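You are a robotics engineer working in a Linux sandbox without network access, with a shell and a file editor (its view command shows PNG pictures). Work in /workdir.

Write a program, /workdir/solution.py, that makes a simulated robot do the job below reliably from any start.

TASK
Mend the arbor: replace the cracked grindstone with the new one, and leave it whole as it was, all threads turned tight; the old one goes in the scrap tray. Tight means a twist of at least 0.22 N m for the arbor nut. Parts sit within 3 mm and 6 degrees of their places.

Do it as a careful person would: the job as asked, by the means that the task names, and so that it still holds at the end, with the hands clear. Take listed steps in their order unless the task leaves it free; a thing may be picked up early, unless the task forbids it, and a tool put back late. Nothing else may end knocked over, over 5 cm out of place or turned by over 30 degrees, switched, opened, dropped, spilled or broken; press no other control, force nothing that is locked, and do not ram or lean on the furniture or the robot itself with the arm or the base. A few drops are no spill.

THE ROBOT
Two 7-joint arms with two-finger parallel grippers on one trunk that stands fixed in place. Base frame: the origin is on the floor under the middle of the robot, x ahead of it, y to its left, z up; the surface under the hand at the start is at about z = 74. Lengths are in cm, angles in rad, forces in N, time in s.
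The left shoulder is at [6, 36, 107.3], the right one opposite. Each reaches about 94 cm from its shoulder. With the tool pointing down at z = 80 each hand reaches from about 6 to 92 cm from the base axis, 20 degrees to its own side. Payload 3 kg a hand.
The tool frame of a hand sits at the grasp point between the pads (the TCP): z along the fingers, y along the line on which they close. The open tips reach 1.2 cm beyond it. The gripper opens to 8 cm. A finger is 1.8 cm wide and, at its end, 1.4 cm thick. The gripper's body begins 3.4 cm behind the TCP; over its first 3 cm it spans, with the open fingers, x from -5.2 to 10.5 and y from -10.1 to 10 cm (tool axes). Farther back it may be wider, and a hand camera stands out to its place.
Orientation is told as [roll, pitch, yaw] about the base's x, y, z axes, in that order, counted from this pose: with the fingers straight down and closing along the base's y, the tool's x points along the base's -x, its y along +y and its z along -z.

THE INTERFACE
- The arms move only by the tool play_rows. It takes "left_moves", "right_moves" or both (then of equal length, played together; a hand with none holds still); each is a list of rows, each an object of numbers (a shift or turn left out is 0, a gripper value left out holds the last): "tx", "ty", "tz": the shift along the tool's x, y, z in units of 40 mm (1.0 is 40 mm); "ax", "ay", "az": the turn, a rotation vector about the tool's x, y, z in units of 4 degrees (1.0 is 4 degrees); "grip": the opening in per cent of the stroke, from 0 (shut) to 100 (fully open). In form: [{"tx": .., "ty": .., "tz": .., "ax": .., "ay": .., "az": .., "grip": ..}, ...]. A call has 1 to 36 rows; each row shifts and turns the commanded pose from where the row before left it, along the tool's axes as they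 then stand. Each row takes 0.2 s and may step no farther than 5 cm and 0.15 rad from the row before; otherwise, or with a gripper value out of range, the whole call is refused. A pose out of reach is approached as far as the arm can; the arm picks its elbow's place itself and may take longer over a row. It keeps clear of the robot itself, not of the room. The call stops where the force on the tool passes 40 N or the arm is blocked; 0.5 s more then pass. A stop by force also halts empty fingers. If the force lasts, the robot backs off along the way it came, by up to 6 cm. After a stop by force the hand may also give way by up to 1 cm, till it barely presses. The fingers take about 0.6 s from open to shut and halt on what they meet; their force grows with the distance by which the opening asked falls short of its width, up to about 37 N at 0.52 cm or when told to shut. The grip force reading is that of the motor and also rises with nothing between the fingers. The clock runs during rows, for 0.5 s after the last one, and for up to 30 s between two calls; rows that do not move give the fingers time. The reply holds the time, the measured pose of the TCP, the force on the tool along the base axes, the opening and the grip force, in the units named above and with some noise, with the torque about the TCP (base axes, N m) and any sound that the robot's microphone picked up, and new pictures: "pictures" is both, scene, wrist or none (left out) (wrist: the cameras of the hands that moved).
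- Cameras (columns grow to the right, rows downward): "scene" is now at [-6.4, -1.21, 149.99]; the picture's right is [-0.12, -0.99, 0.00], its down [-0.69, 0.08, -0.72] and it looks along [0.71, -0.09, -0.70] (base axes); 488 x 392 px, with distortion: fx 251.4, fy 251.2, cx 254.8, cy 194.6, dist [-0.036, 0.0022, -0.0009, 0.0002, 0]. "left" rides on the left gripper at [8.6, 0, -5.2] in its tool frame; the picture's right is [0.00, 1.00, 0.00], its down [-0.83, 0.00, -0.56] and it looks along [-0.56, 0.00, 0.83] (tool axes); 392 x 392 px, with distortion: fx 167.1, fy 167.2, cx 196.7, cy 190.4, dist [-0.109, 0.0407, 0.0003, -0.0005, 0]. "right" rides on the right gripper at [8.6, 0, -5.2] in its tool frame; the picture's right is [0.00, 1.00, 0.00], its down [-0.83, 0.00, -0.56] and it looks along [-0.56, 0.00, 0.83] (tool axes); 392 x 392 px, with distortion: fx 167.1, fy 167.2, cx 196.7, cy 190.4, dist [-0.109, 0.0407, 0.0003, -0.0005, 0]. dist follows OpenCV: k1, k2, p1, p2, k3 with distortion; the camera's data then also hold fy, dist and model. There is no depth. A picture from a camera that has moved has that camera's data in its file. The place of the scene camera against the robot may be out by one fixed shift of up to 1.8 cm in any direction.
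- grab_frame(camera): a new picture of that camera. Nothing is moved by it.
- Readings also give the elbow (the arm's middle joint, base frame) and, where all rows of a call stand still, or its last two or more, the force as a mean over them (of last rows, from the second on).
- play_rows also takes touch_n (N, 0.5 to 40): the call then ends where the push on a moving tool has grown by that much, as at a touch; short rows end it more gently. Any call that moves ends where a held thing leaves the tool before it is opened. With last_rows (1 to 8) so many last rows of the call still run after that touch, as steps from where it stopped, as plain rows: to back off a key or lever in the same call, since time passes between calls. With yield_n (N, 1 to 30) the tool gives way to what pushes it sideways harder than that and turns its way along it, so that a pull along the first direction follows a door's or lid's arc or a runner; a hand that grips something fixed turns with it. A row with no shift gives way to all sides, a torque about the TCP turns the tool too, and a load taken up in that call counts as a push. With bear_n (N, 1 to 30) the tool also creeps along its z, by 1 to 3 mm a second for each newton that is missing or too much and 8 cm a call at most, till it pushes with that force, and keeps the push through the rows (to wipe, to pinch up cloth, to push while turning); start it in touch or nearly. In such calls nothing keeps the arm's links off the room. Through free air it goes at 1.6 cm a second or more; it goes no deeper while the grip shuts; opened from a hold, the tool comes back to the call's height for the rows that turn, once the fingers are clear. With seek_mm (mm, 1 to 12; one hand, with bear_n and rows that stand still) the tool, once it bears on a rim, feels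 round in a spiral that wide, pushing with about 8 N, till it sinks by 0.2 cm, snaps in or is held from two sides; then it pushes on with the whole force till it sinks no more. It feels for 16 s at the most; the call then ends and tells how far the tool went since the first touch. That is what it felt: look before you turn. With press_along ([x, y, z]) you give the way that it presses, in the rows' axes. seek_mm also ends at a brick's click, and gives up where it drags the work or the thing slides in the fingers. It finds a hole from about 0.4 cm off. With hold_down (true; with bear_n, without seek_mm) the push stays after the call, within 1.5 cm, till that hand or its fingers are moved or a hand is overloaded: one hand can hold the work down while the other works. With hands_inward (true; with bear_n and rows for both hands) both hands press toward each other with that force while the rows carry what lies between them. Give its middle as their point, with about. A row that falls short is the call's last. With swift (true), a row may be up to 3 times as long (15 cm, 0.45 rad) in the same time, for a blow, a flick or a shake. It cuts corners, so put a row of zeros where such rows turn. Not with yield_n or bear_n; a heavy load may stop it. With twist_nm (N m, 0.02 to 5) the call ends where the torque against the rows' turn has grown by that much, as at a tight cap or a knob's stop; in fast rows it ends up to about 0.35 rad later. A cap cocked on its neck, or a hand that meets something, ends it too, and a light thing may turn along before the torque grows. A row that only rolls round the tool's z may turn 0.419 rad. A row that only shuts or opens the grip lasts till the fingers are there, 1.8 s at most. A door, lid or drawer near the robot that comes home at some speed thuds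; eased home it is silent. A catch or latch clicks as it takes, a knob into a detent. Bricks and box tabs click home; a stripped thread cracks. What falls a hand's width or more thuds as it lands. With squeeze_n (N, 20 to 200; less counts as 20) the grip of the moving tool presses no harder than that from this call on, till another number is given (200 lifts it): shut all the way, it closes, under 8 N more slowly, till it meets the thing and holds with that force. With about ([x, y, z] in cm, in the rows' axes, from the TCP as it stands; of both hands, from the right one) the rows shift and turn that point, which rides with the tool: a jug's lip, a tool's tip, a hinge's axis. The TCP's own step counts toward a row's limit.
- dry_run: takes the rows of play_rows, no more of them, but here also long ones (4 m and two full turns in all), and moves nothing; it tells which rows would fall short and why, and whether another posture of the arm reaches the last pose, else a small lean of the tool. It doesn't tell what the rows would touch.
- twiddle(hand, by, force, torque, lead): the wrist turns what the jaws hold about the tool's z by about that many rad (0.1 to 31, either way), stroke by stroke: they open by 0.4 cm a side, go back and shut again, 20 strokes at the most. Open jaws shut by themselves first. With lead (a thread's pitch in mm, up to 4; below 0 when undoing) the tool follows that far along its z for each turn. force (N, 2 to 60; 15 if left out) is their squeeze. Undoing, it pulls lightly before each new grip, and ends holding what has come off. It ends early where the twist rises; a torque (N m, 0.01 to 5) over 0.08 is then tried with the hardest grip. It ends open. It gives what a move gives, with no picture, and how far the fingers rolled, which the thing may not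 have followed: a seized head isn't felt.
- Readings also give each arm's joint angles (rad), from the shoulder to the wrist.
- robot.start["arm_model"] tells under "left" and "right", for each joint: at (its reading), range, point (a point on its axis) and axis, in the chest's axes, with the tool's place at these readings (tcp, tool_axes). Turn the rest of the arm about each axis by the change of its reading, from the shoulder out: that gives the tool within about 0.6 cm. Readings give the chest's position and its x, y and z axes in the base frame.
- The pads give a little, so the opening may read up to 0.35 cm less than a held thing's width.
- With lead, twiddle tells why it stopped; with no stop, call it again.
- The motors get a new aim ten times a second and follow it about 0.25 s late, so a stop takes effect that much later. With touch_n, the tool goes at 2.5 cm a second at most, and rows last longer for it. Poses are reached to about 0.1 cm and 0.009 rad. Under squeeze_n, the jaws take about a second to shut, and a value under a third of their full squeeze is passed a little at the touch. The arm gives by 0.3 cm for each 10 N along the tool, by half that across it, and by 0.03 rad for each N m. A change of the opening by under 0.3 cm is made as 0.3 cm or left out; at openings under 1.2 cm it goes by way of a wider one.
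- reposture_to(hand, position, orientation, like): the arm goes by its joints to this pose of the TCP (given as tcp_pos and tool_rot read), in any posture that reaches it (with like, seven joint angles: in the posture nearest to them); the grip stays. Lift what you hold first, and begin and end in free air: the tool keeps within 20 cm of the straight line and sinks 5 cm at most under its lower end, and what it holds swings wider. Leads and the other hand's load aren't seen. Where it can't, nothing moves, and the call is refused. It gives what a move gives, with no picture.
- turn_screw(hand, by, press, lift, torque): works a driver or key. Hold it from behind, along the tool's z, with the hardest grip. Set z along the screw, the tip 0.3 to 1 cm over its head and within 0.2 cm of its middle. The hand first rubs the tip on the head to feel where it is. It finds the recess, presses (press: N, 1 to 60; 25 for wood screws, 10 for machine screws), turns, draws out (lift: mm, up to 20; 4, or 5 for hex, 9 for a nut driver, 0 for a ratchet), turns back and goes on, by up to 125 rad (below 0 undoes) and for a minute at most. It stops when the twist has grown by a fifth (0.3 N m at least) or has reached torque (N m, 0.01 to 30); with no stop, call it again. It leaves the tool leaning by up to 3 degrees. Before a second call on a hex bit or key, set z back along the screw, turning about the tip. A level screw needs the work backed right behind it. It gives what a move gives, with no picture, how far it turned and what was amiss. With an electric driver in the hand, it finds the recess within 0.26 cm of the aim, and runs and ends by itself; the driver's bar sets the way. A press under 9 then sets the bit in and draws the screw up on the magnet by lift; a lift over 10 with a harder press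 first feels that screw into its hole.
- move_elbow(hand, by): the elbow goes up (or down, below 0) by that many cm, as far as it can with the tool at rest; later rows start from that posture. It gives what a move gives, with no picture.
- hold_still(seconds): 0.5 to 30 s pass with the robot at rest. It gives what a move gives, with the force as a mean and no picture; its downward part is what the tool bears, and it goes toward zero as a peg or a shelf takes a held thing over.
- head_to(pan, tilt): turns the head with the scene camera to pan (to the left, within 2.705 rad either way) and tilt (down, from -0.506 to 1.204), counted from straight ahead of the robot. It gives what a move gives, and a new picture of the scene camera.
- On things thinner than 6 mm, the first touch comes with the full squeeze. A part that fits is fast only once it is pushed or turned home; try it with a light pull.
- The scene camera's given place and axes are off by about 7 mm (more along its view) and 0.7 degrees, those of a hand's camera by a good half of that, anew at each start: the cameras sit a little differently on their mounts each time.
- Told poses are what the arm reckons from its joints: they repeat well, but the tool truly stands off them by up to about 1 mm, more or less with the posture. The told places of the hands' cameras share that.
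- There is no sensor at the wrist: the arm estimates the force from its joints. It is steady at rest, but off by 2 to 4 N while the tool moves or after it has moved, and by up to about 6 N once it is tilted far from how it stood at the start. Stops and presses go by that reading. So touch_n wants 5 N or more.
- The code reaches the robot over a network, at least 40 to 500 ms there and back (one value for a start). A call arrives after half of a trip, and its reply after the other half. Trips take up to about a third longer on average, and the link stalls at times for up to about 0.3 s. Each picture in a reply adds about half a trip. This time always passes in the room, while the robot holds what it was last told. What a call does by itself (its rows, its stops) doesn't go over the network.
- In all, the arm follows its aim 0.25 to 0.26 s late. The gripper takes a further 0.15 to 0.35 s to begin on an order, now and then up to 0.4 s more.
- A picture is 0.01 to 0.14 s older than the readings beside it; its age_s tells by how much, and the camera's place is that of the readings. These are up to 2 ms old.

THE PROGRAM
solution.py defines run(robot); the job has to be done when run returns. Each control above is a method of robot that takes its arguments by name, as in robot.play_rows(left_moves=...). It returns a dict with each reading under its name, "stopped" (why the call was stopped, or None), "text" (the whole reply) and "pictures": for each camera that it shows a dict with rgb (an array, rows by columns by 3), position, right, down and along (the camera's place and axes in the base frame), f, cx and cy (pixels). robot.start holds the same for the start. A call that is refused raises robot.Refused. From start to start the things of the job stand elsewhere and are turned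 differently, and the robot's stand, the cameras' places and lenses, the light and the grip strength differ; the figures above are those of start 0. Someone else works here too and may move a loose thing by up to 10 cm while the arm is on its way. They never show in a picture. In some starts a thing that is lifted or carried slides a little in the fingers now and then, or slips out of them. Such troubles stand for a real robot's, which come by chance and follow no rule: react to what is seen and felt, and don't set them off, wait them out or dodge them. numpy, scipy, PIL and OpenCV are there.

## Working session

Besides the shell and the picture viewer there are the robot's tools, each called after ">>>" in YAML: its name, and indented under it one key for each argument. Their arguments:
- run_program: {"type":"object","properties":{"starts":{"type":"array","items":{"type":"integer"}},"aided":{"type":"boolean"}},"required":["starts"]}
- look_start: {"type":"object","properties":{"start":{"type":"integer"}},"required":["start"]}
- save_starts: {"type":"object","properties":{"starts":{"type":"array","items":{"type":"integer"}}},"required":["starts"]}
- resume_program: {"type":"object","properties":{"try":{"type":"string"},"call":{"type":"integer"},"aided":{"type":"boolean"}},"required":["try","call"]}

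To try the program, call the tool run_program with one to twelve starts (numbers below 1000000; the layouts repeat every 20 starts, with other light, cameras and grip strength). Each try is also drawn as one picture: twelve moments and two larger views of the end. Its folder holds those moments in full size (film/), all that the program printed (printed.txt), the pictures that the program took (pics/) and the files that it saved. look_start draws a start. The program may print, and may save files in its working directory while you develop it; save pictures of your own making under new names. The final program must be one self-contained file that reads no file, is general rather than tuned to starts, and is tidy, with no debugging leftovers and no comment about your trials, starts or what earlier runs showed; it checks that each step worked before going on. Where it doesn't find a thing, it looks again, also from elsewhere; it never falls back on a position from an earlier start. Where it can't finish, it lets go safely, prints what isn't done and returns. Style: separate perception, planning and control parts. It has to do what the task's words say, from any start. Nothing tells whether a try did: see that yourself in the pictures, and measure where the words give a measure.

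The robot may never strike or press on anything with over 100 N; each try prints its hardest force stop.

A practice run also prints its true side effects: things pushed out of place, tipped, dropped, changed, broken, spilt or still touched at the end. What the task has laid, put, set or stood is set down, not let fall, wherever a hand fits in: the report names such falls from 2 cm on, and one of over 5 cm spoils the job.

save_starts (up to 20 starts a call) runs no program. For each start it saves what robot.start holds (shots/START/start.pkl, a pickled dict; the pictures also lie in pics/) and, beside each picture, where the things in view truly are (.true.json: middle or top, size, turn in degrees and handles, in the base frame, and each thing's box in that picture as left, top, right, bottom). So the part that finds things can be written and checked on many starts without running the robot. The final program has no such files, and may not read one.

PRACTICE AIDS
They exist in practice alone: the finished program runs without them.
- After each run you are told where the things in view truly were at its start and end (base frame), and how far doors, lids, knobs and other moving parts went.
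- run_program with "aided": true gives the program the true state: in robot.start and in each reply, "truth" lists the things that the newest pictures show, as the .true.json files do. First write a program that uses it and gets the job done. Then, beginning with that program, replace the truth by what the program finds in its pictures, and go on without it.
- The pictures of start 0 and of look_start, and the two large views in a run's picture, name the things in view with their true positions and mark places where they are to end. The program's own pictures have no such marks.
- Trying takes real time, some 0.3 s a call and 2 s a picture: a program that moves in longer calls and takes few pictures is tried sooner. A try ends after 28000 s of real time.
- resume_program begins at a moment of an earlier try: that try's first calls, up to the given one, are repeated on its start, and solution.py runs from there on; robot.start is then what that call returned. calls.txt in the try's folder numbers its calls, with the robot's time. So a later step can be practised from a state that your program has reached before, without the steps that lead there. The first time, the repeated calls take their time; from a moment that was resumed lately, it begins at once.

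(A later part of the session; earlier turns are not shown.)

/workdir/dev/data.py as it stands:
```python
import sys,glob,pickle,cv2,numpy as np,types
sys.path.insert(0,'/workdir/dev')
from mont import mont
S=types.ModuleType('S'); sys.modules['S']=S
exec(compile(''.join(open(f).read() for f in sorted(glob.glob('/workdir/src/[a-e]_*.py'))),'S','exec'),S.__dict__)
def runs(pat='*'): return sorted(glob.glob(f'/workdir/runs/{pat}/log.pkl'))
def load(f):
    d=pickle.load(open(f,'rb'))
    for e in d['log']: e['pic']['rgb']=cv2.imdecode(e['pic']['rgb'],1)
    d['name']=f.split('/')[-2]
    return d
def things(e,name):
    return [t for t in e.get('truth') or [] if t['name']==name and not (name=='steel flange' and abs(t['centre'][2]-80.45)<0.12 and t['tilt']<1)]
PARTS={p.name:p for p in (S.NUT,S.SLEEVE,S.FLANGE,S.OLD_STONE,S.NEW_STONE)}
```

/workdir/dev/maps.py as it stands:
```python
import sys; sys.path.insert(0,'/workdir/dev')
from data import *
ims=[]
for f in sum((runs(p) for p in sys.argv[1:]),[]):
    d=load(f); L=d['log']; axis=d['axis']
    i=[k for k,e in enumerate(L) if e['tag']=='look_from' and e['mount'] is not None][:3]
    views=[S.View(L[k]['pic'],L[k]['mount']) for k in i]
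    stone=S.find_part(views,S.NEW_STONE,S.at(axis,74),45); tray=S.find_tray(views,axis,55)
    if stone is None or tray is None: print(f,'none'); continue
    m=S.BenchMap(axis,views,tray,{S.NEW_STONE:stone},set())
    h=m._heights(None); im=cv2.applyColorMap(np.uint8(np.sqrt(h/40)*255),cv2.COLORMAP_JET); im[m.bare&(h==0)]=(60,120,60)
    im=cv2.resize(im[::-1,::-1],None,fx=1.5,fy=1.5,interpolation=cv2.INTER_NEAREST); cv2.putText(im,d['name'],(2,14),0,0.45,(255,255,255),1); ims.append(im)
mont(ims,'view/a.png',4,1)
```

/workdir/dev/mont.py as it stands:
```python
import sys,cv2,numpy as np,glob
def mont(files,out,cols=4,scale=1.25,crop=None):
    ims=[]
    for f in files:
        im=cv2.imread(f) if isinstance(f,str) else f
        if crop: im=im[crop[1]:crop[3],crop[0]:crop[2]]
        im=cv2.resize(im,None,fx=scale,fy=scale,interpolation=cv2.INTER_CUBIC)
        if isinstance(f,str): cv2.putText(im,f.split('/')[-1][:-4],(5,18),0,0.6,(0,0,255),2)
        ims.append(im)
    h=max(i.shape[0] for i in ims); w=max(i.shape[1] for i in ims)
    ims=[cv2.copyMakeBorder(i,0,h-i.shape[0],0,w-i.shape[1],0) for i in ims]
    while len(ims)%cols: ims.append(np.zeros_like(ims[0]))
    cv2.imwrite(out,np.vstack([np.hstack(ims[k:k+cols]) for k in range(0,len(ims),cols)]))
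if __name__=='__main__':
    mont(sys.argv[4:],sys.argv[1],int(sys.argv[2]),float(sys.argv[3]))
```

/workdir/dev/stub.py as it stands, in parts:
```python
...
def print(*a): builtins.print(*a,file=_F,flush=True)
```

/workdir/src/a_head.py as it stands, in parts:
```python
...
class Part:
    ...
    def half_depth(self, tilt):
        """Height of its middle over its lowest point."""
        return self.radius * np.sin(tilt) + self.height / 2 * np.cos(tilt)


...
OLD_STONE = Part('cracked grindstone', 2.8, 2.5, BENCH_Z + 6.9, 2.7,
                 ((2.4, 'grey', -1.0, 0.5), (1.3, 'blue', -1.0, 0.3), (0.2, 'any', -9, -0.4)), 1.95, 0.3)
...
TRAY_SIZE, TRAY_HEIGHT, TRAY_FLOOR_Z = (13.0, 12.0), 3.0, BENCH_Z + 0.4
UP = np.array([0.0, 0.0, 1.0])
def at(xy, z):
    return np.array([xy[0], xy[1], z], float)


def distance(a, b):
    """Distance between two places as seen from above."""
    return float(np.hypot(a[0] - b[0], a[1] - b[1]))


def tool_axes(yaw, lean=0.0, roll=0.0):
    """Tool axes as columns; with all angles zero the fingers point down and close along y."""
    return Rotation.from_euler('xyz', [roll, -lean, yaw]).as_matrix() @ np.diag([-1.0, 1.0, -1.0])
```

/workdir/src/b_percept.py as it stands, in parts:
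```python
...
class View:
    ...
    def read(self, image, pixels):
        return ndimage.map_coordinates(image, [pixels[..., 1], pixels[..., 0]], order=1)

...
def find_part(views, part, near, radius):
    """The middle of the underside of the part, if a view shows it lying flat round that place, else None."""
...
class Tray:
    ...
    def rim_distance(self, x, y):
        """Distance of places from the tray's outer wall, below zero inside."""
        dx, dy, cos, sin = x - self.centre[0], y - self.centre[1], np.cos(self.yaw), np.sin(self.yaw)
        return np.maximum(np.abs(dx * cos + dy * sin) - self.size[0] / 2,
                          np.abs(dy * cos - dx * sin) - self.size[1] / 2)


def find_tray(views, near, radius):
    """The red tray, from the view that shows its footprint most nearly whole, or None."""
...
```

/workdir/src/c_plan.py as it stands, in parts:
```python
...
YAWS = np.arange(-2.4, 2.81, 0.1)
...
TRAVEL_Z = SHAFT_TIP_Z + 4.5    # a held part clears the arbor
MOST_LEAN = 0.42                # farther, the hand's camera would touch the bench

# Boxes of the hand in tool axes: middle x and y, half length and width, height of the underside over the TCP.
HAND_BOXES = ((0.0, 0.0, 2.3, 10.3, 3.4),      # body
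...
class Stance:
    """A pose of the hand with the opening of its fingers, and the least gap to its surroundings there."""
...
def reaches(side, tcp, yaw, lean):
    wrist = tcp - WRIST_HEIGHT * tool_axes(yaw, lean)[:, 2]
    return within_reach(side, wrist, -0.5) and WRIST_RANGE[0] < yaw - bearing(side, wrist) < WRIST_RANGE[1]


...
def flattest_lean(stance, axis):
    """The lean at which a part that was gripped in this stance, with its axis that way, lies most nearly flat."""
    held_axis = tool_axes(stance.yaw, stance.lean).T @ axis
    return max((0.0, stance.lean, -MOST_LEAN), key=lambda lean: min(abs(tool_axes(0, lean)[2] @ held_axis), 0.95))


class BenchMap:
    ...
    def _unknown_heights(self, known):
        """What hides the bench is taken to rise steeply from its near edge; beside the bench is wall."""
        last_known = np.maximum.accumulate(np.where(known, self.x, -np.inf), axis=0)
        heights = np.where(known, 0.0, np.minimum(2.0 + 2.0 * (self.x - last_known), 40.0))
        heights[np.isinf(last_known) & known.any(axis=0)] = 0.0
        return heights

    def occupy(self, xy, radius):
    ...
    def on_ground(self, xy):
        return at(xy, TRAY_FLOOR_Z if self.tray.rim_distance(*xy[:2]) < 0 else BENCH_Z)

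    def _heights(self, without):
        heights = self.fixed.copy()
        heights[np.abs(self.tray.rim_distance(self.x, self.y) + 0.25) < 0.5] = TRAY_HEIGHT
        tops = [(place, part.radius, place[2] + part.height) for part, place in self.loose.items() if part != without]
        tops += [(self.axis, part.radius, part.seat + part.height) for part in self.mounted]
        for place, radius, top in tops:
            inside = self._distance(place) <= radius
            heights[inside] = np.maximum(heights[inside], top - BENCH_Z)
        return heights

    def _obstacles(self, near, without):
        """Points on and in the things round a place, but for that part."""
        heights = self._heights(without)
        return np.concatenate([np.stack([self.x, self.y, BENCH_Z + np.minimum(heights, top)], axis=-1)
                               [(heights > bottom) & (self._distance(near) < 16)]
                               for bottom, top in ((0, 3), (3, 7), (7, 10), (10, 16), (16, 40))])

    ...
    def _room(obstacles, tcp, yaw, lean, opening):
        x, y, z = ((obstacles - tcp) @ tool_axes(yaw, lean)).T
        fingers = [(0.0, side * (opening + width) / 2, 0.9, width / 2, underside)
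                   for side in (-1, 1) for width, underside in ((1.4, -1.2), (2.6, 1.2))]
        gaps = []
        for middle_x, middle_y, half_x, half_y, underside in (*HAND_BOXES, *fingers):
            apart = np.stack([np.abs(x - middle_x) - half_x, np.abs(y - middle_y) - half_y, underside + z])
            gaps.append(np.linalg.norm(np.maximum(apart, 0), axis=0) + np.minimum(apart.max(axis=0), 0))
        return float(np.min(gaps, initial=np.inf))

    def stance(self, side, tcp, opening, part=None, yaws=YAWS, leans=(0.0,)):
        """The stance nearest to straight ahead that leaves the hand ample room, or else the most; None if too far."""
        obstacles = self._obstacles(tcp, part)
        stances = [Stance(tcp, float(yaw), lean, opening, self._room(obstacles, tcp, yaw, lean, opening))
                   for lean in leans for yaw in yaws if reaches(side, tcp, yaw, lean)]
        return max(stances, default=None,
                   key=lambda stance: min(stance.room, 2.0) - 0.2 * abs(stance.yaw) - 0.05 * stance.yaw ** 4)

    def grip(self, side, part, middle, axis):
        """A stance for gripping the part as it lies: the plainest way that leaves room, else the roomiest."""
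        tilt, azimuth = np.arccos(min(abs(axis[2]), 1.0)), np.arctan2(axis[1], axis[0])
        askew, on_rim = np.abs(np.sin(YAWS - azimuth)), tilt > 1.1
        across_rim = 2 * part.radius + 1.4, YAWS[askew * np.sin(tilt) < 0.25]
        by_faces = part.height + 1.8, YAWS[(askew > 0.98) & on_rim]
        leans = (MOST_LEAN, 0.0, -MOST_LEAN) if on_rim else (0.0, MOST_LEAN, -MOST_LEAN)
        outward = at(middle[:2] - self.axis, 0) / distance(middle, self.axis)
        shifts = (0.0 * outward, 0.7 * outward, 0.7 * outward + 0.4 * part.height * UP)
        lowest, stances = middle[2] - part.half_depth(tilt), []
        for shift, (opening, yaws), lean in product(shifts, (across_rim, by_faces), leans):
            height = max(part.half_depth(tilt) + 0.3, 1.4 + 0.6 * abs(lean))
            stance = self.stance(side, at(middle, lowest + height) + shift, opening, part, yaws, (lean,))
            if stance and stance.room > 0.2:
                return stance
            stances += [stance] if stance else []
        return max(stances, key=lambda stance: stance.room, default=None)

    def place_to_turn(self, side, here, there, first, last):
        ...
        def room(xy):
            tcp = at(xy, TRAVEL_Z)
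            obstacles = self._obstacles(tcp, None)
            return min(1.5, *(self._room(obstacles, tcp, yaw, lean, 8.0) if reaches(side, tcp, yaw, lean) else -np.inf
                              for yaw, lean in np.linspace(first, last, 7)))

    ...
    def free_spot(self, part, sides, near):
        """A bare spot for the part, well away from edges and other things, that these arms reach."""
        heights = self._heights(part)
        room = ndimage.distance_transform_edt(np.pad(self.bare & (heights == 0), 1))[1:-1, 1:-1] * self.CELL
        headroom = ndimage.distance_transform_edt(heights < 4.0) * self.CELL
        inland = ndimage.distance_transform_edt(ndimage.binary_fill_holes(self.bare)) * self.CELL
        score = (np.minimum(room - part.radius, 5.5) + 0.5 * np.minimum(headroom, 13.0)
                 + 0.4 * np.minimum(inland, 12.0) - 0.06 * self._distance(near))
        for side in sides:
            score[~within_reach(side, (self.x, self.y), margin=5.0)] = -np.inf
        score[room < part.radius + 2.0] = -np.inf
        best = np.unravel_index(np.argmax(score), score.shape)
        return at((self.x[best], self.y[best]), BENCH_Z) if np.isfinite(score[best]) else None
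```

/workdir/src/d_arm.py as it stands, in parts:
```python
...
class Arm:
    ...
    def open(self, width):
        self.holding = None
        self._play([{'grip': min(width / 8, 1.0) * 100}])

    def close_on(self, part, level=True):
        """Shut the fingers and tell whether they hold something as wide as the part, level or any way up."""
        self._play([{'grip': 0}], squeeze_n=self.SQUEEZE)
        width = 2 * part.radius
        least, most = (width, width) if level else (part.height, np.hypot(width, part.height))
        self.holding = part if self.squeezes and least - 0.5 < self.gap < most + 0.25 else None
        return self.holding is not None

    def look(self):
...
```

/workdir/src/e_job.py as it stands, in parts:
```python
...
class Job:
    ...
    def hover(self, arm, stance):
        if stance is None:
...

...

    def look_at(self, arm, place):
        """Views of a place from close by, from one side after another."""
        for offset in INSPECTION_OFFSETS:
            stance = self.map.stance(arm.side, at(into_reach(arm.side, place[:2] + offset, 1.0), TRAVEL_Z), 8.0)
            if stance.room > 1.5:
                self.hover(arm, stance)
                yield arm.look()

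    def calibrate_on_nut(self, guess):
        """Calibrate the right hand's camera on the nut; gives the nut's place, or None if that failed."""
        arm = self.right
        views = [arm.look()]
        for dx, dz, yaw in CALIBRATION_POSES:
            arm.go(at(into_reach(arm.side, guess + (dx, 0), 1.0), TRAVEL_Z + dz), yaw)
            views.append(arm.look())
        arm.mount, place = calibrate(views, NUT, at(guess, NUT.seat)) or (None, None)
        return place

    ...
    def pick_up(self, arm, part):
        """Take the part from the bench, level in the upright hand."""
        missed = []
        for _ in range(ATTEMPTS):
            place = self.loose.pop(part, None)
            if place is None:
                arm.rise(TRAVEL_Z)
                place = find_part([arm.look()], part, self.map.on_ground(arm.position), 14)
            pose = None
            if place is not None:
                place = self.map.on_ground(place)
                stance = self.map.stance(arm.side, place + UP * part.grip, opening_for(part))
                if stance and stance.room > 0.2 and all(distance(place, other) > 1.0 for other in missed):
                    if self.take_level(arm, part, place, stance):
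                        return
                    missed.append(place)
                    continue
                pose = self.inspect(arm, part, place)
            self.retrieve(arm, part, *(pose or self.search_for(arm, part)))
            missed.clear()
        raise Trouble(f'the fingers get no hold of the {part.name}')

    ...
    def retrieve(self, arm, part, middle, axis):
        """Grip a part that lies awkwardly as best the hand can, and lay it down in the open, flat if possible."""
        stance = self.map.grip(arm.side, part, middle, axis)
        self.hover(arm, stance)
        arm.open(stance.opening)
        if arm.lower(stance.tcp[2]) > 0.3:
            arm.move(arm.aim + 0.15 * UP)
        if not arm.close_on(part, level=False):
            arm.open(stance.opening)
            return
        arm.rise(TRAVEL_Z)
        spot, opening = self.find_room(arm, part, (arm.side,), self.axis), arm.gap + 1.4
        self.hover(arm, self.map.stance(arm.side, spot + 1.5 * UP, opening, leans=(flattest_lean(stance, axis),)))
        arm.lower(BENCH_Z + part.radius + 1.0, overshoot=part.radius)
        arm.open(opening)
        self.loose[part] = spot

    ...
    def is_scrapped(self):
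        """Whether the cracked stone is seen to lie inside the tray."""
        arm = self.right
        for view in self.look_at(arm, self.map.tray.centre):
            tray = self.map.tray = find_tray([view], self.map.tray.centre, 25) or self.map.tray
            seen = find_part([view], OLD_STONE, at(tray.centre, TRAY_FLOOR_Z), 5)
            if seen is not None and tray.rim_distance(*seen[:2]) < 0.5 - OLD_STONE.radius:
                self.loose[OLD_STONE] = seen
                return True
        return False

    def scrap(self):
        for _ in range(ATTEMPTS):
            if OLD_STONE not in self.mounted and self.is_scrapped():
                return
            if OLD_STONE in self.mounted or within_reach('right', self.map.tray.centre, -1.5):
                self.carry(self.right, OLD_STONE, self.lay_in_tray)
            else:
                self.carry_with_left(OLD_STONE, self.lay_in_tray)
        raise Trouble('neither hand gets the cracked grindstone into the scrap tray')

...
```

View /workdir/view/a.png

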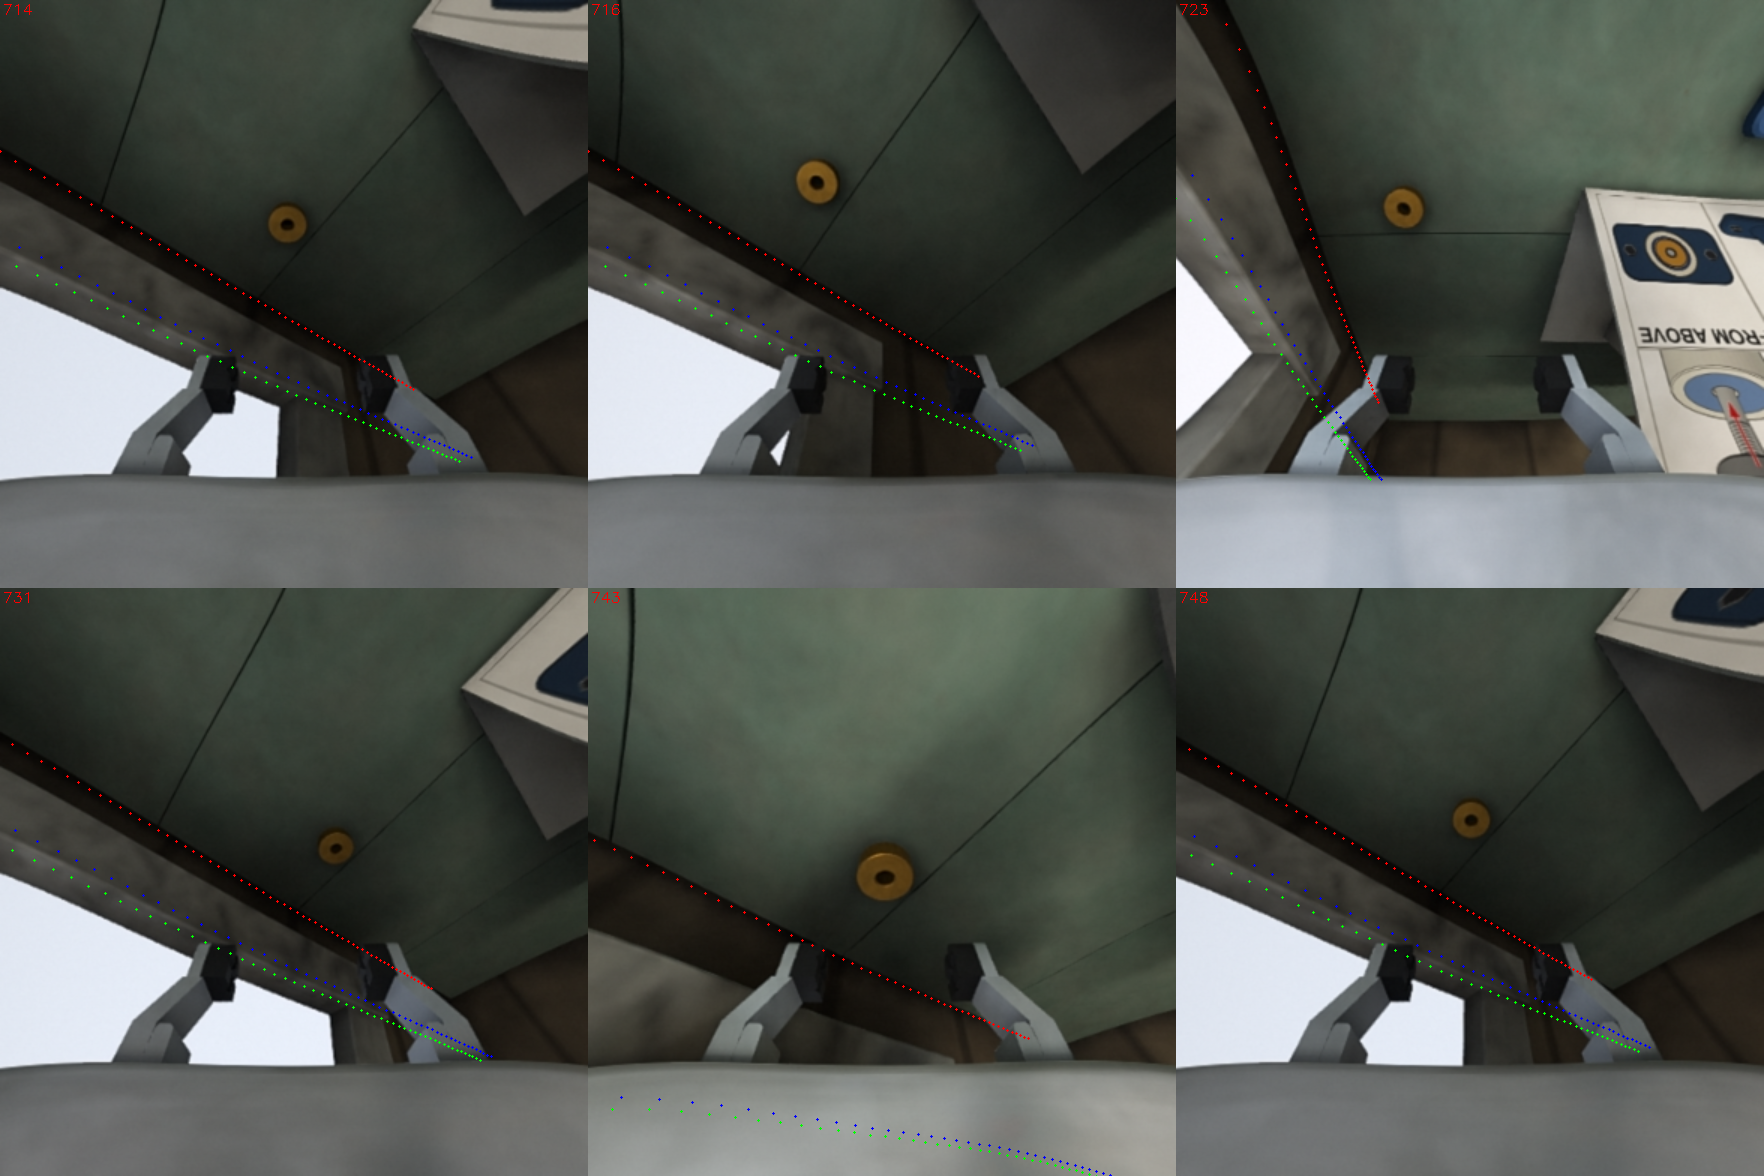

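```bash
cd /workdir && python - <<'E'
import re
p='src/c_plan.py'; s=open(p).read()
def rep(a,b,cnt=1):
    global s
    assert s.count(a)>=1,a
    s=s.replace(a,b)
rep('''MOST_LEAN = 0.42                # farther, the hand's camera would touch the bench
''','''MOST_LEAN = 0.42                # farther, the hand's camera would touch the bench
WALL_MARGIN = 3.0               # a window frame may stand out from a wall
''')
rep('''        heights[np.isinf(last_known) & known.any(axis=0)] = 0.0
        return heights
''','''        heights[np.isinf(last_known)] = 0.0
        heights[:, ndimage.binary_dilation(~known.any(axis=0), iterations=round(WALL_MARGIN / self.CELL))] = 40.0
        return heights
''')
rep('def _heights(self, without):','def _heights(self):')
rep('for part, place in self.loose.items() if part != without]','for part, place in self.loose.items()]')
rep('''    def _obstacles(self, near, without):
        """Points on and in the things round a place, but for that part."""
        heights = self._heights(without)
''','''    def _obstacles(self, near):
        """Points on and in the things round a place."""
        heights = self._heights()
''')
rep('''        x, y, z = ((obstacles - tcp) @ tool_axes(yaw, lean)).T
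        fingers = [(0.0, side * (opening + width) / 2, 0.9, width / 2, underside)
                   for side in (-1, 1) for width, underside in ((1.4, -1.2), (2.6, 1.2))]
''','''        """The least gap between the obstacles and the hand, with all that its fingers sweep as they shut."""
        x, y, z = ((obstacles - tcp) @ tool_axes(yaw, lean)).T
        fingers = (0.0, 0.0, 0.9, opening / 2 + 1.4, -1.2), (0.0, 0.0, 0.9, opening / 2 + 2.6, 1.2)
''')
rep('''    def stance(self, side, tcp, opening, part=None, yaws=YAWS, leans=(0.0,)):
        """The stance nearest to straight ahead that leaves the hand ample room, or else the most; None if too far."""
        obstacles = self._obstacles(tcp, part)
        stances = [Stance(tcp, float(yaw), lean, opening, self._room(obstacles, tcp, yaw, lean, opening))
                   for lean in leans for yaw in yaws if reaches(side, tcp, yaw, lean)]
''','''    def stance(self, side, place, opening, yaws=YAWS, lean=0.0, offset=0.0):
        """The stance nearest to straight ahead that leaves the hand ample room, or else the most; None if too far."""
        obstacles = self._obstacles(place)
        poses = [(place - offset * tool_axes(yaw)[:, 0], float(yaw), lean) for yaw in yaws]
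        stances = [Stance(*pose, opening, self._room(obstacles, *pose, opening))
                   for pose in poses if reaches(side, *pose)]
''')
rep("YAWS[askew * np.sin(tilt) < 0.25]","YAWS[askew * np.sin(tilt) < 0.16]")
rep('''        outward = at(middle[:2] - self.axis, 0) / distance(middle, self.axis)
        shifts = (0.0 * outward, 0.7 * outward, 0.7 * outward + 0.4 * part.height * UP)
        lowest, stances = middle[2] - part.half_depth(tilt), []
        for shift, (opening, yaws), lean in product(shifts, (across_rim, by_faces), leans):
            height = max(part.half_depth(tilt) + 0.3, 1.4 + 0.6 * abs(lean))
            stance = self.stance(side, at(middle, lowest + height) + shift, opening, part, yaws, (lean,))
''','''        lowest, stances = middle[2] - part.half_depth(tilt), []
        for rise, offset, (opening, yaws), lean in product((0.0, 0.4 * part.height), (0.0, 0.6, -0.6),
                                                           (across_rim, by_faces), leans):
            height = rise + max(part.half_depth(tilt) + 0.3, 1.4 + 0.6 * abs(lean))
            stance = self.stance(side, at(middle, lowest + height), opening, yaws, lean, offset)
''')
rep("obstacles = self._obstacles(tcp, None)","obstacles = self._obstacles(tcp)")
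rep("heights = self._heights(part)","heights = self._heights()")
open(p,'w').write(s)

p='src/d_arm.py'; s=open(p).read()
rep('''        width = 2 * part.radius
        least, most = (width, width) if level else (part.height, np.hypot(width, part.height))
        self.holding = part if self.squeezes and least - 0.5 < self.gap < most + 0.25 else None
''','''        widths = [2 * part.radius] + ([] if level else [part.height])
        self.holding = part if self.squeezes and any(-0.5 < self.gap - width < 0.15 for width in widths) else None
''')
open(p,'w').write(s)

p='src/e_job.py'; s=open(p).read()
rep('''    def look_at(self, arm, place):
''','''    def look(self, arm):
        """A view from where the hand is, which also keeps the tray's place up to date."""
        view = arm.look()
        self.map.tray = find_tray([view], self.map.tray.centre, 25) or self.map.tray
        return view

    def look_at(self, arm, place):
''')
rep('''                self.hover(arm, stance)
                yield arm.look()
''','''                self.hover(arm, stance)
                yield self.look(arm)
''')
rep("place = find_part([arm.look()], part, self.map.on_ground(arm.position), 14)","place = find_part([self.look(arm)], part, self.map.on_ground(arm.position), 14)")
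rep("opening, leans=(flattest_lean(stance, axis),)))","opening, lean=flattest_lean(stance, axis)))")
rep('''            tray = self.map.tray = find_tray([view], self.map.tray.centre, 25) or self.map.tray
''','''            tray = self.map.tray
''')
open(p,'w').write(s)
E
sed -i 's/m._heights(None)/m._heights()/' dev/maps.py
python - <<'E'
import sys; sys.path.insert(0,'/workdir/dev')
from data import *
import collections
G=collections.defaultdict(list)
for f in runs('0[23]*'):
    d=pickle.load(open(f,'rb'))
    for e in d['log']:
        if e.get('holding'): G[e['holding']].append(round(e['gap']-2*PARTS[e['holding']].radius,2))
for k,v in G.items(): print(k,sorted(collections.Counter(v).items()))
E
```

```text
arbor nut [(-0.11, 3), (-0.09, 1), (-0.08, 3), (-0.07, 15), (-0.06, 4), (-0.05, 4), (0.05, 1), (0.06, 1)]
spacer sleeve [(-0.79, 1), (-0.54, 1), (-0.25, 1), (-0.13, 5), (-0.12, 1), (-0.11, 7), (-0.1, 5), (-0.09, 3), (-0.08, 3), (-0.07, 2), (0.07, 1), (0.23, 1)]
steel flange [(-0.14, 1), (-0.13, 3), (-0.12, 1), (-0.11, 2), (-0.1, 4), (-0.09, 3), (-0.08, 1), (-0.07, 1), (-0.05, 2)]
cracked grindstone [(-0.1, 4), (-0.09, 2), (-0.08, 5), (-0.07, 2), (-0.05, 1), (-0.03, 2), (0.25, 14), (0.28, 1), (0.32, 1), (0.6, 1)]
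```

```bash
cd /workdir && python - <<'E'
p='src/e_job.py'; s=open(p).read()
a=s.index('        arm = self.right\n        for view in self.look_at(arm, self.map.tray.centre):')
b=s.index('    def scrap(self):')
s=s[:a]+'''        for view in self.look_at(self.right, self.map.tray.centre):
            seen = find_part([view], OLD_STONE, at(self.map.tray.centre, TRAY_FLOOR_Z), 5)
            if seen is not None and self.map.tray.rim_distance(*seen[:2]) < 0.5 - OLD_STONE.radius:
                self.loose[OLD_STONE] = seen
                return True
        return False

'''+s[b:]
open(p,'w').write(s)
E
./build.sh dev/trace.py; python -c "import solution"; cat build.sh
```

```text
1201 solution.py
#!/bin/bash
cd /workdir; cat src/[a-e]_*.py $1 > solution.py; python3 -m py_compile solution.py && wc -l solution.py
```

>>> run_program:
  starts: [40,33,25,27,38,32]
  aided: true

```text
start 40: the program ran to its end; ended at 836 s after 457 calls; force stops 0; side effects: none; picture: runs/033_start40/film.png
truly, at the start (base frame, cm): new grindstone middle [57.0, -19.3, 75.2], turned 134.0 degrees; steel flange middle [71.5, -11.0, 83.8], turned -90.0 degrees; spacer sleeve middle [71.5, -11.0, 85.0], turned -90.0 degrees; arbor nut middle [71.5, -11.0, 86.4], turned -90.0 degrees; cracked grindstone middle [71.5, -11.0, 82.1], turned -90.0 degrees; arbor tray top [73.0, 12.2, 74.4], turned -118.0 degrees; polish bar middle [64.0, 28.5, 74.8], turned 3.0 degrees; scrap tray middle [73.0, 12.2, 75.5], turned -118.0 degrees; brown mailer right inner wall middle [64.8, 40.6, 74.1], turned to 0.0 degrees (shut 90.0, open 0.0); dressing stick middle [79.5, 28.5, 74.8], turned -4.0 degrees
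truly, at the end (base frame, cm): new grindstone middle [71.5, -11.0, 82.1], turned 134.0 degrees; steel flange middle [71.5, -10.9, 83.8], turned -92.0 degrees; arbor nut middle [71.5, -11.0, 86.4], turned -9.0 degrees; cracked grindstone middle [73.2, 12.1, 75.6], turned -84.0 degrees; arbor tray top [73.0, 12.2, 74.4], turned -118.0 degrees; brown mailer right front ear middle [55.3, 49.9, 74.1], turned to -0.0 degrees (shut 90.0, open 0.0); polish bar middle [64.0, 28.5, 74.8], turned 3.0 degrees; brown mailer right inner wall middle [64.8, 40.6, 74.1], turned to 0.0 degrees (shut 90.0, open 0.0); brown mailer right wall top middle [64.8, 44.5, 74.1], turned to 0.0 degrees (shut 90.0, open 0.0); brown mailer right outer wall middle [64.8, 48.5, 74.1], turned to -0.0 degrees (shut 90.0, open 0.0)
truly, parts that move: brown mailer right inner wall turns from 90 (shut) to 0 (open) degrees: 0 at the start, 0 to 0 on the way, 0 at the end; brown mailer right front ear turns from 90 (shut) to 0 (open) degrees: -0 at the start, -0 to -0 on the way, -0 at the end; brown mailer right wall top turns from 90 (shut) to 0 (open) degrees: 0 at the start, 0 to 0 on the way, 0 at the end; brown mailer right outer wall turns from 90 (shut) to 0 (open) degrees: -0 at the start, -0 to -0 on the way, -0 at the end; brown mailer right back ear turns from 90 (shut) to 0 (open) degrees: 0 at the start, 0 to 0 on the way, 0 at the end; brown mailer right lid wing turns from 90 (shut) to 0 (open) degrees: 0 at the start, 0 to 0 on the way, 0 at the end
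The arbor is mended.

start 33: the program ran to its end; ended at 427 s after 225 calls; force stops 0; side effects: none; picture: runs/033_start33/film.png
truly, at the start (base frame, cm): new grindstone middle [74.1, -27.6, 75.2], turned -179.0 degrees; steel flange middle [76.5, -11.0, 83.8], turned -90.0 degrees; spacer sleeve middle [76.5, -11.0, 85.0], turned -90.0 degrees; arbor nut middle [76.5, -11.0, 86.4], turned -90.0 degrees; cracked grindstone middle [76.5, -11.0, 82.1], turned -90.0 degrees; arbor tray top [81.2, 10.5, 74.4], turned -112.0 degrees; polish bar middle [69.0, 28.5, 74.8], turned 3.0 degrees; brown mailer right inner wall middle [69.7, 40.6, 74.1], turned to 0.0 degrees (shut 90.0, open 0.0); scrap tray middle [81.2, 10.5, 75.5], turned -112.0 degrees; brown mailer right wall top middle [69.7, 44.5, 74.1], turned to 0.0 degrees (shut 90.0, open 0.0); dressing stick middle [84.5, 28.5, 74.8], turned -4.0 degrees; brown mailer right front ear middle [60.3, 49.9, 74.1], turned to -0.0 degrees (shut 90.0, open 0.0); brown mailer right outer wall middle [69.7, 48.5, 74.1], turned to -0.0 degrees (shut 90.0, open 0.0)
truly, at the end (base frame, cm): steel flange middle [76.5, -11.0, 80.5], turned -90.0 degrees; new grindstone middle [74.1, -27.6, 75.2], turned -179.0 degrees; steel flange middle [64.5, -30.5, 74.4], turned -90.0 degrees; spacer sleeve middle [65.5, -22.0, 74.7], turned -90.0 degrees; arbor nut middle [65.5, 0.0, 74.7], turned -65.0 degrees; cracked grindstone middle [80.2, 10.6, 75.6], turned -85.0 degrees; arbor tray top [81.2, 10.5, 74.4], turned -112.0 degrees; scrap tray middle [81.2, 10.5, 75.5], turned -112.0 degrees; dressing stick middle [84.5, 28.5, 74.8], turned -4.0 degrees; polish bar middle [69.0, 28.5, 74.8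], turned 3.0 degrees; leaflet middle [106.0, -7.0, 87.3], turned -105.0 degrees
truly, parts that move: brown mailer right inner wall turns from 90 (shut) to 0 (open) degrees: 0 at the start, 0 to 0 on the way, 0 at the end; brown mailer right wall top turns from 90 (shut) to 0 (open) degrees: 0 at the start, 0 to 0 on the way, 0 at the end; brown mailer right front ear turns from 90 (shut) to 0 (open) degrees: -0 at the start, -0 to -0 on the way, -0 at the end; brown mailer right outer wall turns from 90 (shut) to 0 (open) degrees: -0 at the start, -0 to -0 on the way, -0 at the end; brown mailer right back ear turns from 90 (shut) to 0 (open) degrees: 0 at the start, 0 to 0 on the way, 0 at the end; brown mailer right lid wing turns from 90 (shut) to 0 (open) degrees: 0 at the start, 0 to 0 on the way, 0 at the end
Stopped: the left arm does not reach [ 80.4  10.7 110. ]. Not done: lay the cracked grindstone in the scrap tray; put on the new grindstone; put on the steel flange; put on the spacer sleeve; put on the arbor nut and turn it tight; see that the cracked grindstone is still in the scrap tray; take the hands away.

start 25: the program ran to its end; ended at 704 s after 365 calls; force stops 0; side effects: none; picture: runs/033_start25/film.png
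truly, at the start (base frame, cm): new grindstone middle [40.1, -40.2, 75.2], turned -126.0 degrees; steel flange middle [46.5, -11.0, 83.8], turned -90.0 degrees; spacer sleeve middle [46.5, -11.0, 85.0], turned -90.0 degrees; arbor nut middle [46.5, -11.0, 86.4], turned -90.0 degrees; cracked grindstone middle [46.5, -11.0, 82.1], turned -90.0 degrees; arbor tray top [42.3, 7.7, 74.4], turned -108.0 degrees; scrap tray middle [42.3, 7.7, 75.5], turned -108.0 degrees; dressing stick middle [54.5, 28.5, 74.8], turned -4.0 degrees; polish bar middle [39.0, 28.5, 74.8], turned 3.0 degrees; leaflet middle [69.1, -22.0, 87.3], turned -100.0 degrees
truly, at the end (base frame, cm): new grindstone middle [46.5, -11.0, 82.1], turned -126.0 degrees; steel flange middle [46.6, -11.0, 83.8], turned -91.0 degrees; spacer sleeve middle [46.5, -11.0, 85.0], turned -90.0 degrees; arbor nut middle [46.5, -11.0, 86.4], turned -143.0 degrees; cracked grindstone middle [42.3, 8.0, 75.6], turned -67.0 degrees; arbor tray top [42.3, 7.7, 74.4], turned -108.0 degrees; leaflet middle [69.1, -22.0, 87.3], turned -100.0 degrees; brown mailer right inner wall middle [39.7, 40.6, 74.1], turned to 0.0 degrees (shut 90.0, open 0.0); brown mailer right wall top middle [39.7, 44.5, 74.1], turned to 0.0 degrees (shut 90.0, open 0.0); polish bar middle [39.0, 28.5, 74.8], turned 3.0 degrees; brown mailer right outer wall middle [39.7, 48.5, 74.1], turned to -0.0 degrees (shut 90.0, open 0.0); brown mailer right back ear middle [49.1, 49.9, 74.1], turned to 0.0 degrees (shut 90.0, open 0.0); dressing stick middle [54.5, 28.5, 74.8], turned -4.0 degrees; brown mailer right front ear middle [30.3, 49.9, 74.1], turned to -0.0 degrees (shut 90.0, open 0.0); brown mailer right lid wing middle [58.7, 50.6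, 74.1], turned to 0.0 degrees (shut 90.0, open 0.0); brown mailer middle [39.7, 62.0, 74.1], turned -90.0 degrees
truly, parts that move: brown mailer right inner wall turns from 90 (shut) to 0 (open) degrees: 0 at the start, 0 to 0 on the way, 0 at the end; brown mailer right wall top turns from 90 (shut) to 0 (open) degrees: 0 at the start, 0 to 0 on the way, 0 at the end; brown mailer right back ear turns from 90 (shut) to 0 (open) degrees: 0 at the start, 0 to 0 on the way, 0 at the end; brown mailer right outer wall turns from 90 (shut) to 0 (open) degrees: -0 at the start, -0 to -0 on the way, -0 at the end; brown mailer right front ear turns from 90 (shut) to 0 (open) degrees: -0 at the start, -0 to -0 on the way, -0 at the end; brown mailer right lid wing turns from 90 (shut) to 0 (open) degrees: 0 at the start, 0 to 0 on the way, 0 at the end
The arbor is mended.

start 27: the program ran to its end; ended at 833 s after 388 calls; force stops 0; side effects: none; picture: runs/033_start27/film.png
truly, at the start (base frame, cm): new grindstone middle [63.1, -39.1, 75.2], turned -15.0 degrees; steel flange middle [66.5, -16.0, 83.8], turned -90.0 degrees; spacer sleeve middle [66.5, -16.0, 85.0], turned -90.0 degrees; arbor nut middle [66.5, -16.0, 86.4], turned -90.0 degrees; cracked grindstone middle [66.5, -16.0, 82.1], turned -90.0 degrees; arbor tray top [55.8, -5.5, 74.4], turned -100.0 degrees; scrap tray middle [55.8, -5.5, 75.5], turned -100.0 degrees; polish bar middle [59.0, 23.5, 74.8], turned 3.0 degrees; brown mailer right inner wall middle [59.8, 35.6, 74.1], turned to 0.0 degrees (shut 90.0, open 0.0); dressing stick middle [74.5, 23.5, 74.8], turned -4.0 degrees
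truly, at the end (base frame, cm): new grindstone middle [66.4, -16.0, 82.1], turned -14.0 degrees; steel flange middle [66.5, -15.9, 83.8], turned -142.0 degrees; spacer sleeve middle [66.5, -16.0, 85.0], turned -90.0 degrees; arbor nut middle [66.5, -16.0, 86.4], turned -144.0 degrees; cracked grindstone middle [56.0, -5.2, 75.6], turned -61.0 degrees; arbor tray top [55.8, -5.5, 74.4], turned -100.0 degrees; brown mailer right front ear middle [50.3, 44.9, 74.1], turned to -0.0 degrees (shut 90.0, open 0.0); brown mailer right wall top middle [59.8, 39.5, 74.1], turned to 0.0 degrees (shut 90.0, open 0.0); brown mailer right inner wall middle [59.8, 35.6, 74.1], turned to 0.0 degrees (shut 90.0, open 0.0); brown mailer right outer wall middle [59.8, 43.5, 74.1], turned to -0.0 degrees (shut 90.0, open 0.0); brown mailer front wall middle [50.2, 57.0, 74.1], turned to -0.0 degrees (shut 90.0, open 0.0); polish bar middle [59.0, 23.5, 74.8], turned 3.0 degrees; scrap tray middle [55.8, -5.5, 75.5], turned -100.0 degrees; brown mailer middle [59.8, 57.0, 74.1], turned -90.0 degrees
truly, parts that move: brown mailer right inner wall turns from 90 (shut) to 0 (open) degrees: 0 at the start, 0 to 0 on the way, 0 at the end; brown mailer right wall top turns from 90 (shut) to 0 (open) degrees: 0 at the start, 0 to 0 on the way, 0 at the end; brown mailer right front ear turns from 90 (shut) to 0 (open) degrees: -0 at the start, -0 to -0 on the way, -0 at the end; brown mailer right outer wall turns from 90 (shut) to 0 (open) degrees: -0 at the start, -0 to -0 on the way, -0 at the end; brown mailer front wall turns from 90 (shut) to 0 (open) degrees: -0 at the start, -0 to -0 on the way, -0 at the end; brown mailer right back ear turns from 90 (shut) to 0 (open) degrees: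 0 at the start, 0 to 0 on the way, 0 at the end; brown mailer right lid wing turns from 90 (shut) to 0 (open) degrees: 0 at the start, 0 to 0 on the way, 0 at the end
The arbor is mended.

start 38: the program ran to its end; ended at 696 s after 358 calls; force stops 0; side effects: none; picture: runs/033_start38/film.png
truly, at the start (base frame, cm): new grindstone middle [57.7, -43.9, 75.2], turned 91.0 degrees; steel flange middle [56.5, -16.0, 83.8], turned -90.0 degrees; spacer sleeve middle [56.5, -16.0, 85.0], turned -90.0 degrees; arbor nut middle [56.5, -16.0, 86.4], turned -90.0 degrees; cracked grindstone middle [56.5, -16.0, 82.1], turned -90.0 degrees; arbor tray top [53.8, 5.5, 74.4], turned -63.0 degrees; leaflet middle [78.3, -3.1, 87.3], turned -76.0 degrees; scrap tray middle [53.8, 5.5, 75.5], turned -63.0 degrees; dressing stick middle [64.5, 23.5, 74.8], turned -4.0 degrees; polish bar middle [49.0, 23.5, 74.8], turned 3.0 degrees
truly, at the end (base frame, cm): new grindstone middle [56.5, -16.0, 82.1], turned 91.0 degrees; steel flange middle [56.6, -15.9, 83.8], turned -90.0 degrees; spacer sleeve middle [56.5, -15.9, 85.0], turned -90.0 degrees; arbor nut middle [56.5, -16.0, 86.4], turned -144.0 degrees; cracked grindstone middle [54.0, 5.5, 75.6], turned -102.0 degrees; arbor tray top [53.8, 5.5, 74.4], turned -63.0 degrees; brown mailer right front ear middle [40.3, 44.9, 74.1], turned to -0.0 degrees (shut 90.0, open 0.0); brown mailer right wall top middle [49.7, 39.5, 74.1], turned to 0.0 degrees (shut 90.0, open 0.0); brown mailer right inner wall middle [49.7, 35.6, 74.1], turned to 0.0 degrees (shut 90.0, open 0.0); brown mailer right outer wall middle [49.7, 43.5, 74.1], turned to -0.0 degrees (shut 90.0, open 0.0); polish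 bar middle [49.0, 23.5, 74.8], turned 3.0 degrees; brown mailer right back ear middle [59.1, 44.9, 74.1], turned to 0.0 degrees (shut 90.0, open 0.0); brown mailer front wall middle [40.2, 57.0, 74.1], turned to -0.0 degrees (shut 90.0, open 0.0); brown mailer middle [49.7, 57.0, 74.1], turned -90.0 degrees; brown mailer back wall middle [59.3, 57.0, 74.1], turned to -0.0 degrees (shut 90.0, open 0.0); dressing stick middle [64.5, 23.5, 74.8], turned -4.0 degrees
truly, parts that move: brown mailer right inner wall turns from 90 (shut) to 0 (open) degrees: 0 at the start, 0 to 0 on the way, 0 at the end; brown mailer right wall top turns from 90 (shut) to 0 (open) degrees: 0 at the start, 0 to 0 on the way, 0 at the end; brown mailer right front ear turns from 90 (shut) to 0 (open) degrees: -0 at the start, -0 to -0 on the way, -0 at the end; brown mailer right outer wall turns from 90 (shut) to 0 (open) degrees: -0 at the start, -0 to -0 on the way, -0 at the end; brown mailer right back ear turns from 90 (shut) to 0 (open) degrees: 0 at the start, 0 to 0 on the way, 0 at the end; brown mailer front wall turns from 90 (shut) to 0 (open) degrees: -0 at the start, -0 to -0 on the way, -0 at the end; brown mailer back wall turns from 90 (shut) to 0 (open) degrees: -0 at the start, -0 to -0 on the way, -0 at the end
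The arbor is mended.

start 32: the program ran to its end; ended at 815 s after 420 calls; force stops 0; side effects: none; picture: runs/033_start32/film.png
truly, at the start (base frame, cm): new grindstone middle [81.4, -30.1, 75.2], turned 130.0 degrees; steel flange middle [71.5, -11.0, 83.8], turned -90.0 degrees; spacer sleeve middle [71.5, -11.0, 85.0], turned -90.0 degrees; arbor nut middle [71.5, -11.0, 86.4], turned -90.0 degrees; cracked grindstone middle [71.5, -11.0, 82.1], turned -90.0 degrees; arbor tray top [61.6, 6.2, 74.4], turned -72.0 degrees; scrap tray middle [61.6, 6.2, 75.5], turned -72.0 degrees; polish bar middle [64.0, 28.5, 74.8], turned 3.0 degrees; brown mailer right inner wall middle [64.7, 40.6, 74.1], turned to 0.0 degrees (shut 90.0, open 0.0)
truly, at the end (base frame, cm): new grindstone middle [71.5, -10.9, 82.1], turned 127.0 degrees; steel flange middle [71.4, -11.0, 83.8], turned -90.0 degrees; spacer sleeve middle [71.5, -11.0, 85.0], turned -91.0 degrees; arbor nut middle [71.5, -11.0, 86.4], turned -160.0 degrees; cracked grindstone middle [61.7, 6.3, 75.6], turned -113.0 degrees; arbor tray top [61.6, 6.2, 74.4], turned -72.0 degrees; brown mailer right front ear middle [55.3, 49.9, 74.1], turned to -0.0 degrees (shut 90.0, open 0.0); brown mailer right inner wall middle [64.7, 40.6, 74.1], turned to 0.0 degrees (shut 90.0, open 0.0); polish bar middle [64.0, 28.5, 74.8], turned 3.0 degrees; brown mailer right wall top middle [64.7, 44.5, 74.1], turned to 0.0 degrees (shut 90.0, open 0.0); brown mailer right outer wall middle [64.7, 48.5, 74.1], turned to -0.0 degrees (shut 90.0, open 0.0)
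truly, parts that move: brown mailer right inner wall turns from 90 (shut) to 0 (open) degrees: 0 at the start, 0 to 0 on the way, 0 at the end; brown mailer right front ear turns from 90 (shut) to 0 (open) degrees: -0 at the start, -0 to -0 on the way, -0 at the end; brown mailer right wall top turns from 90 (shut) to 0 (open) degrees: 0 at the start, 0 to 0 on the way, 0 at the end; brown mailer right outer wall turns from 90 (shut) to 0 (open) degrees: -0 at the start, -0 to -0 on the way, -0 at the end
The arbor is mended.
```

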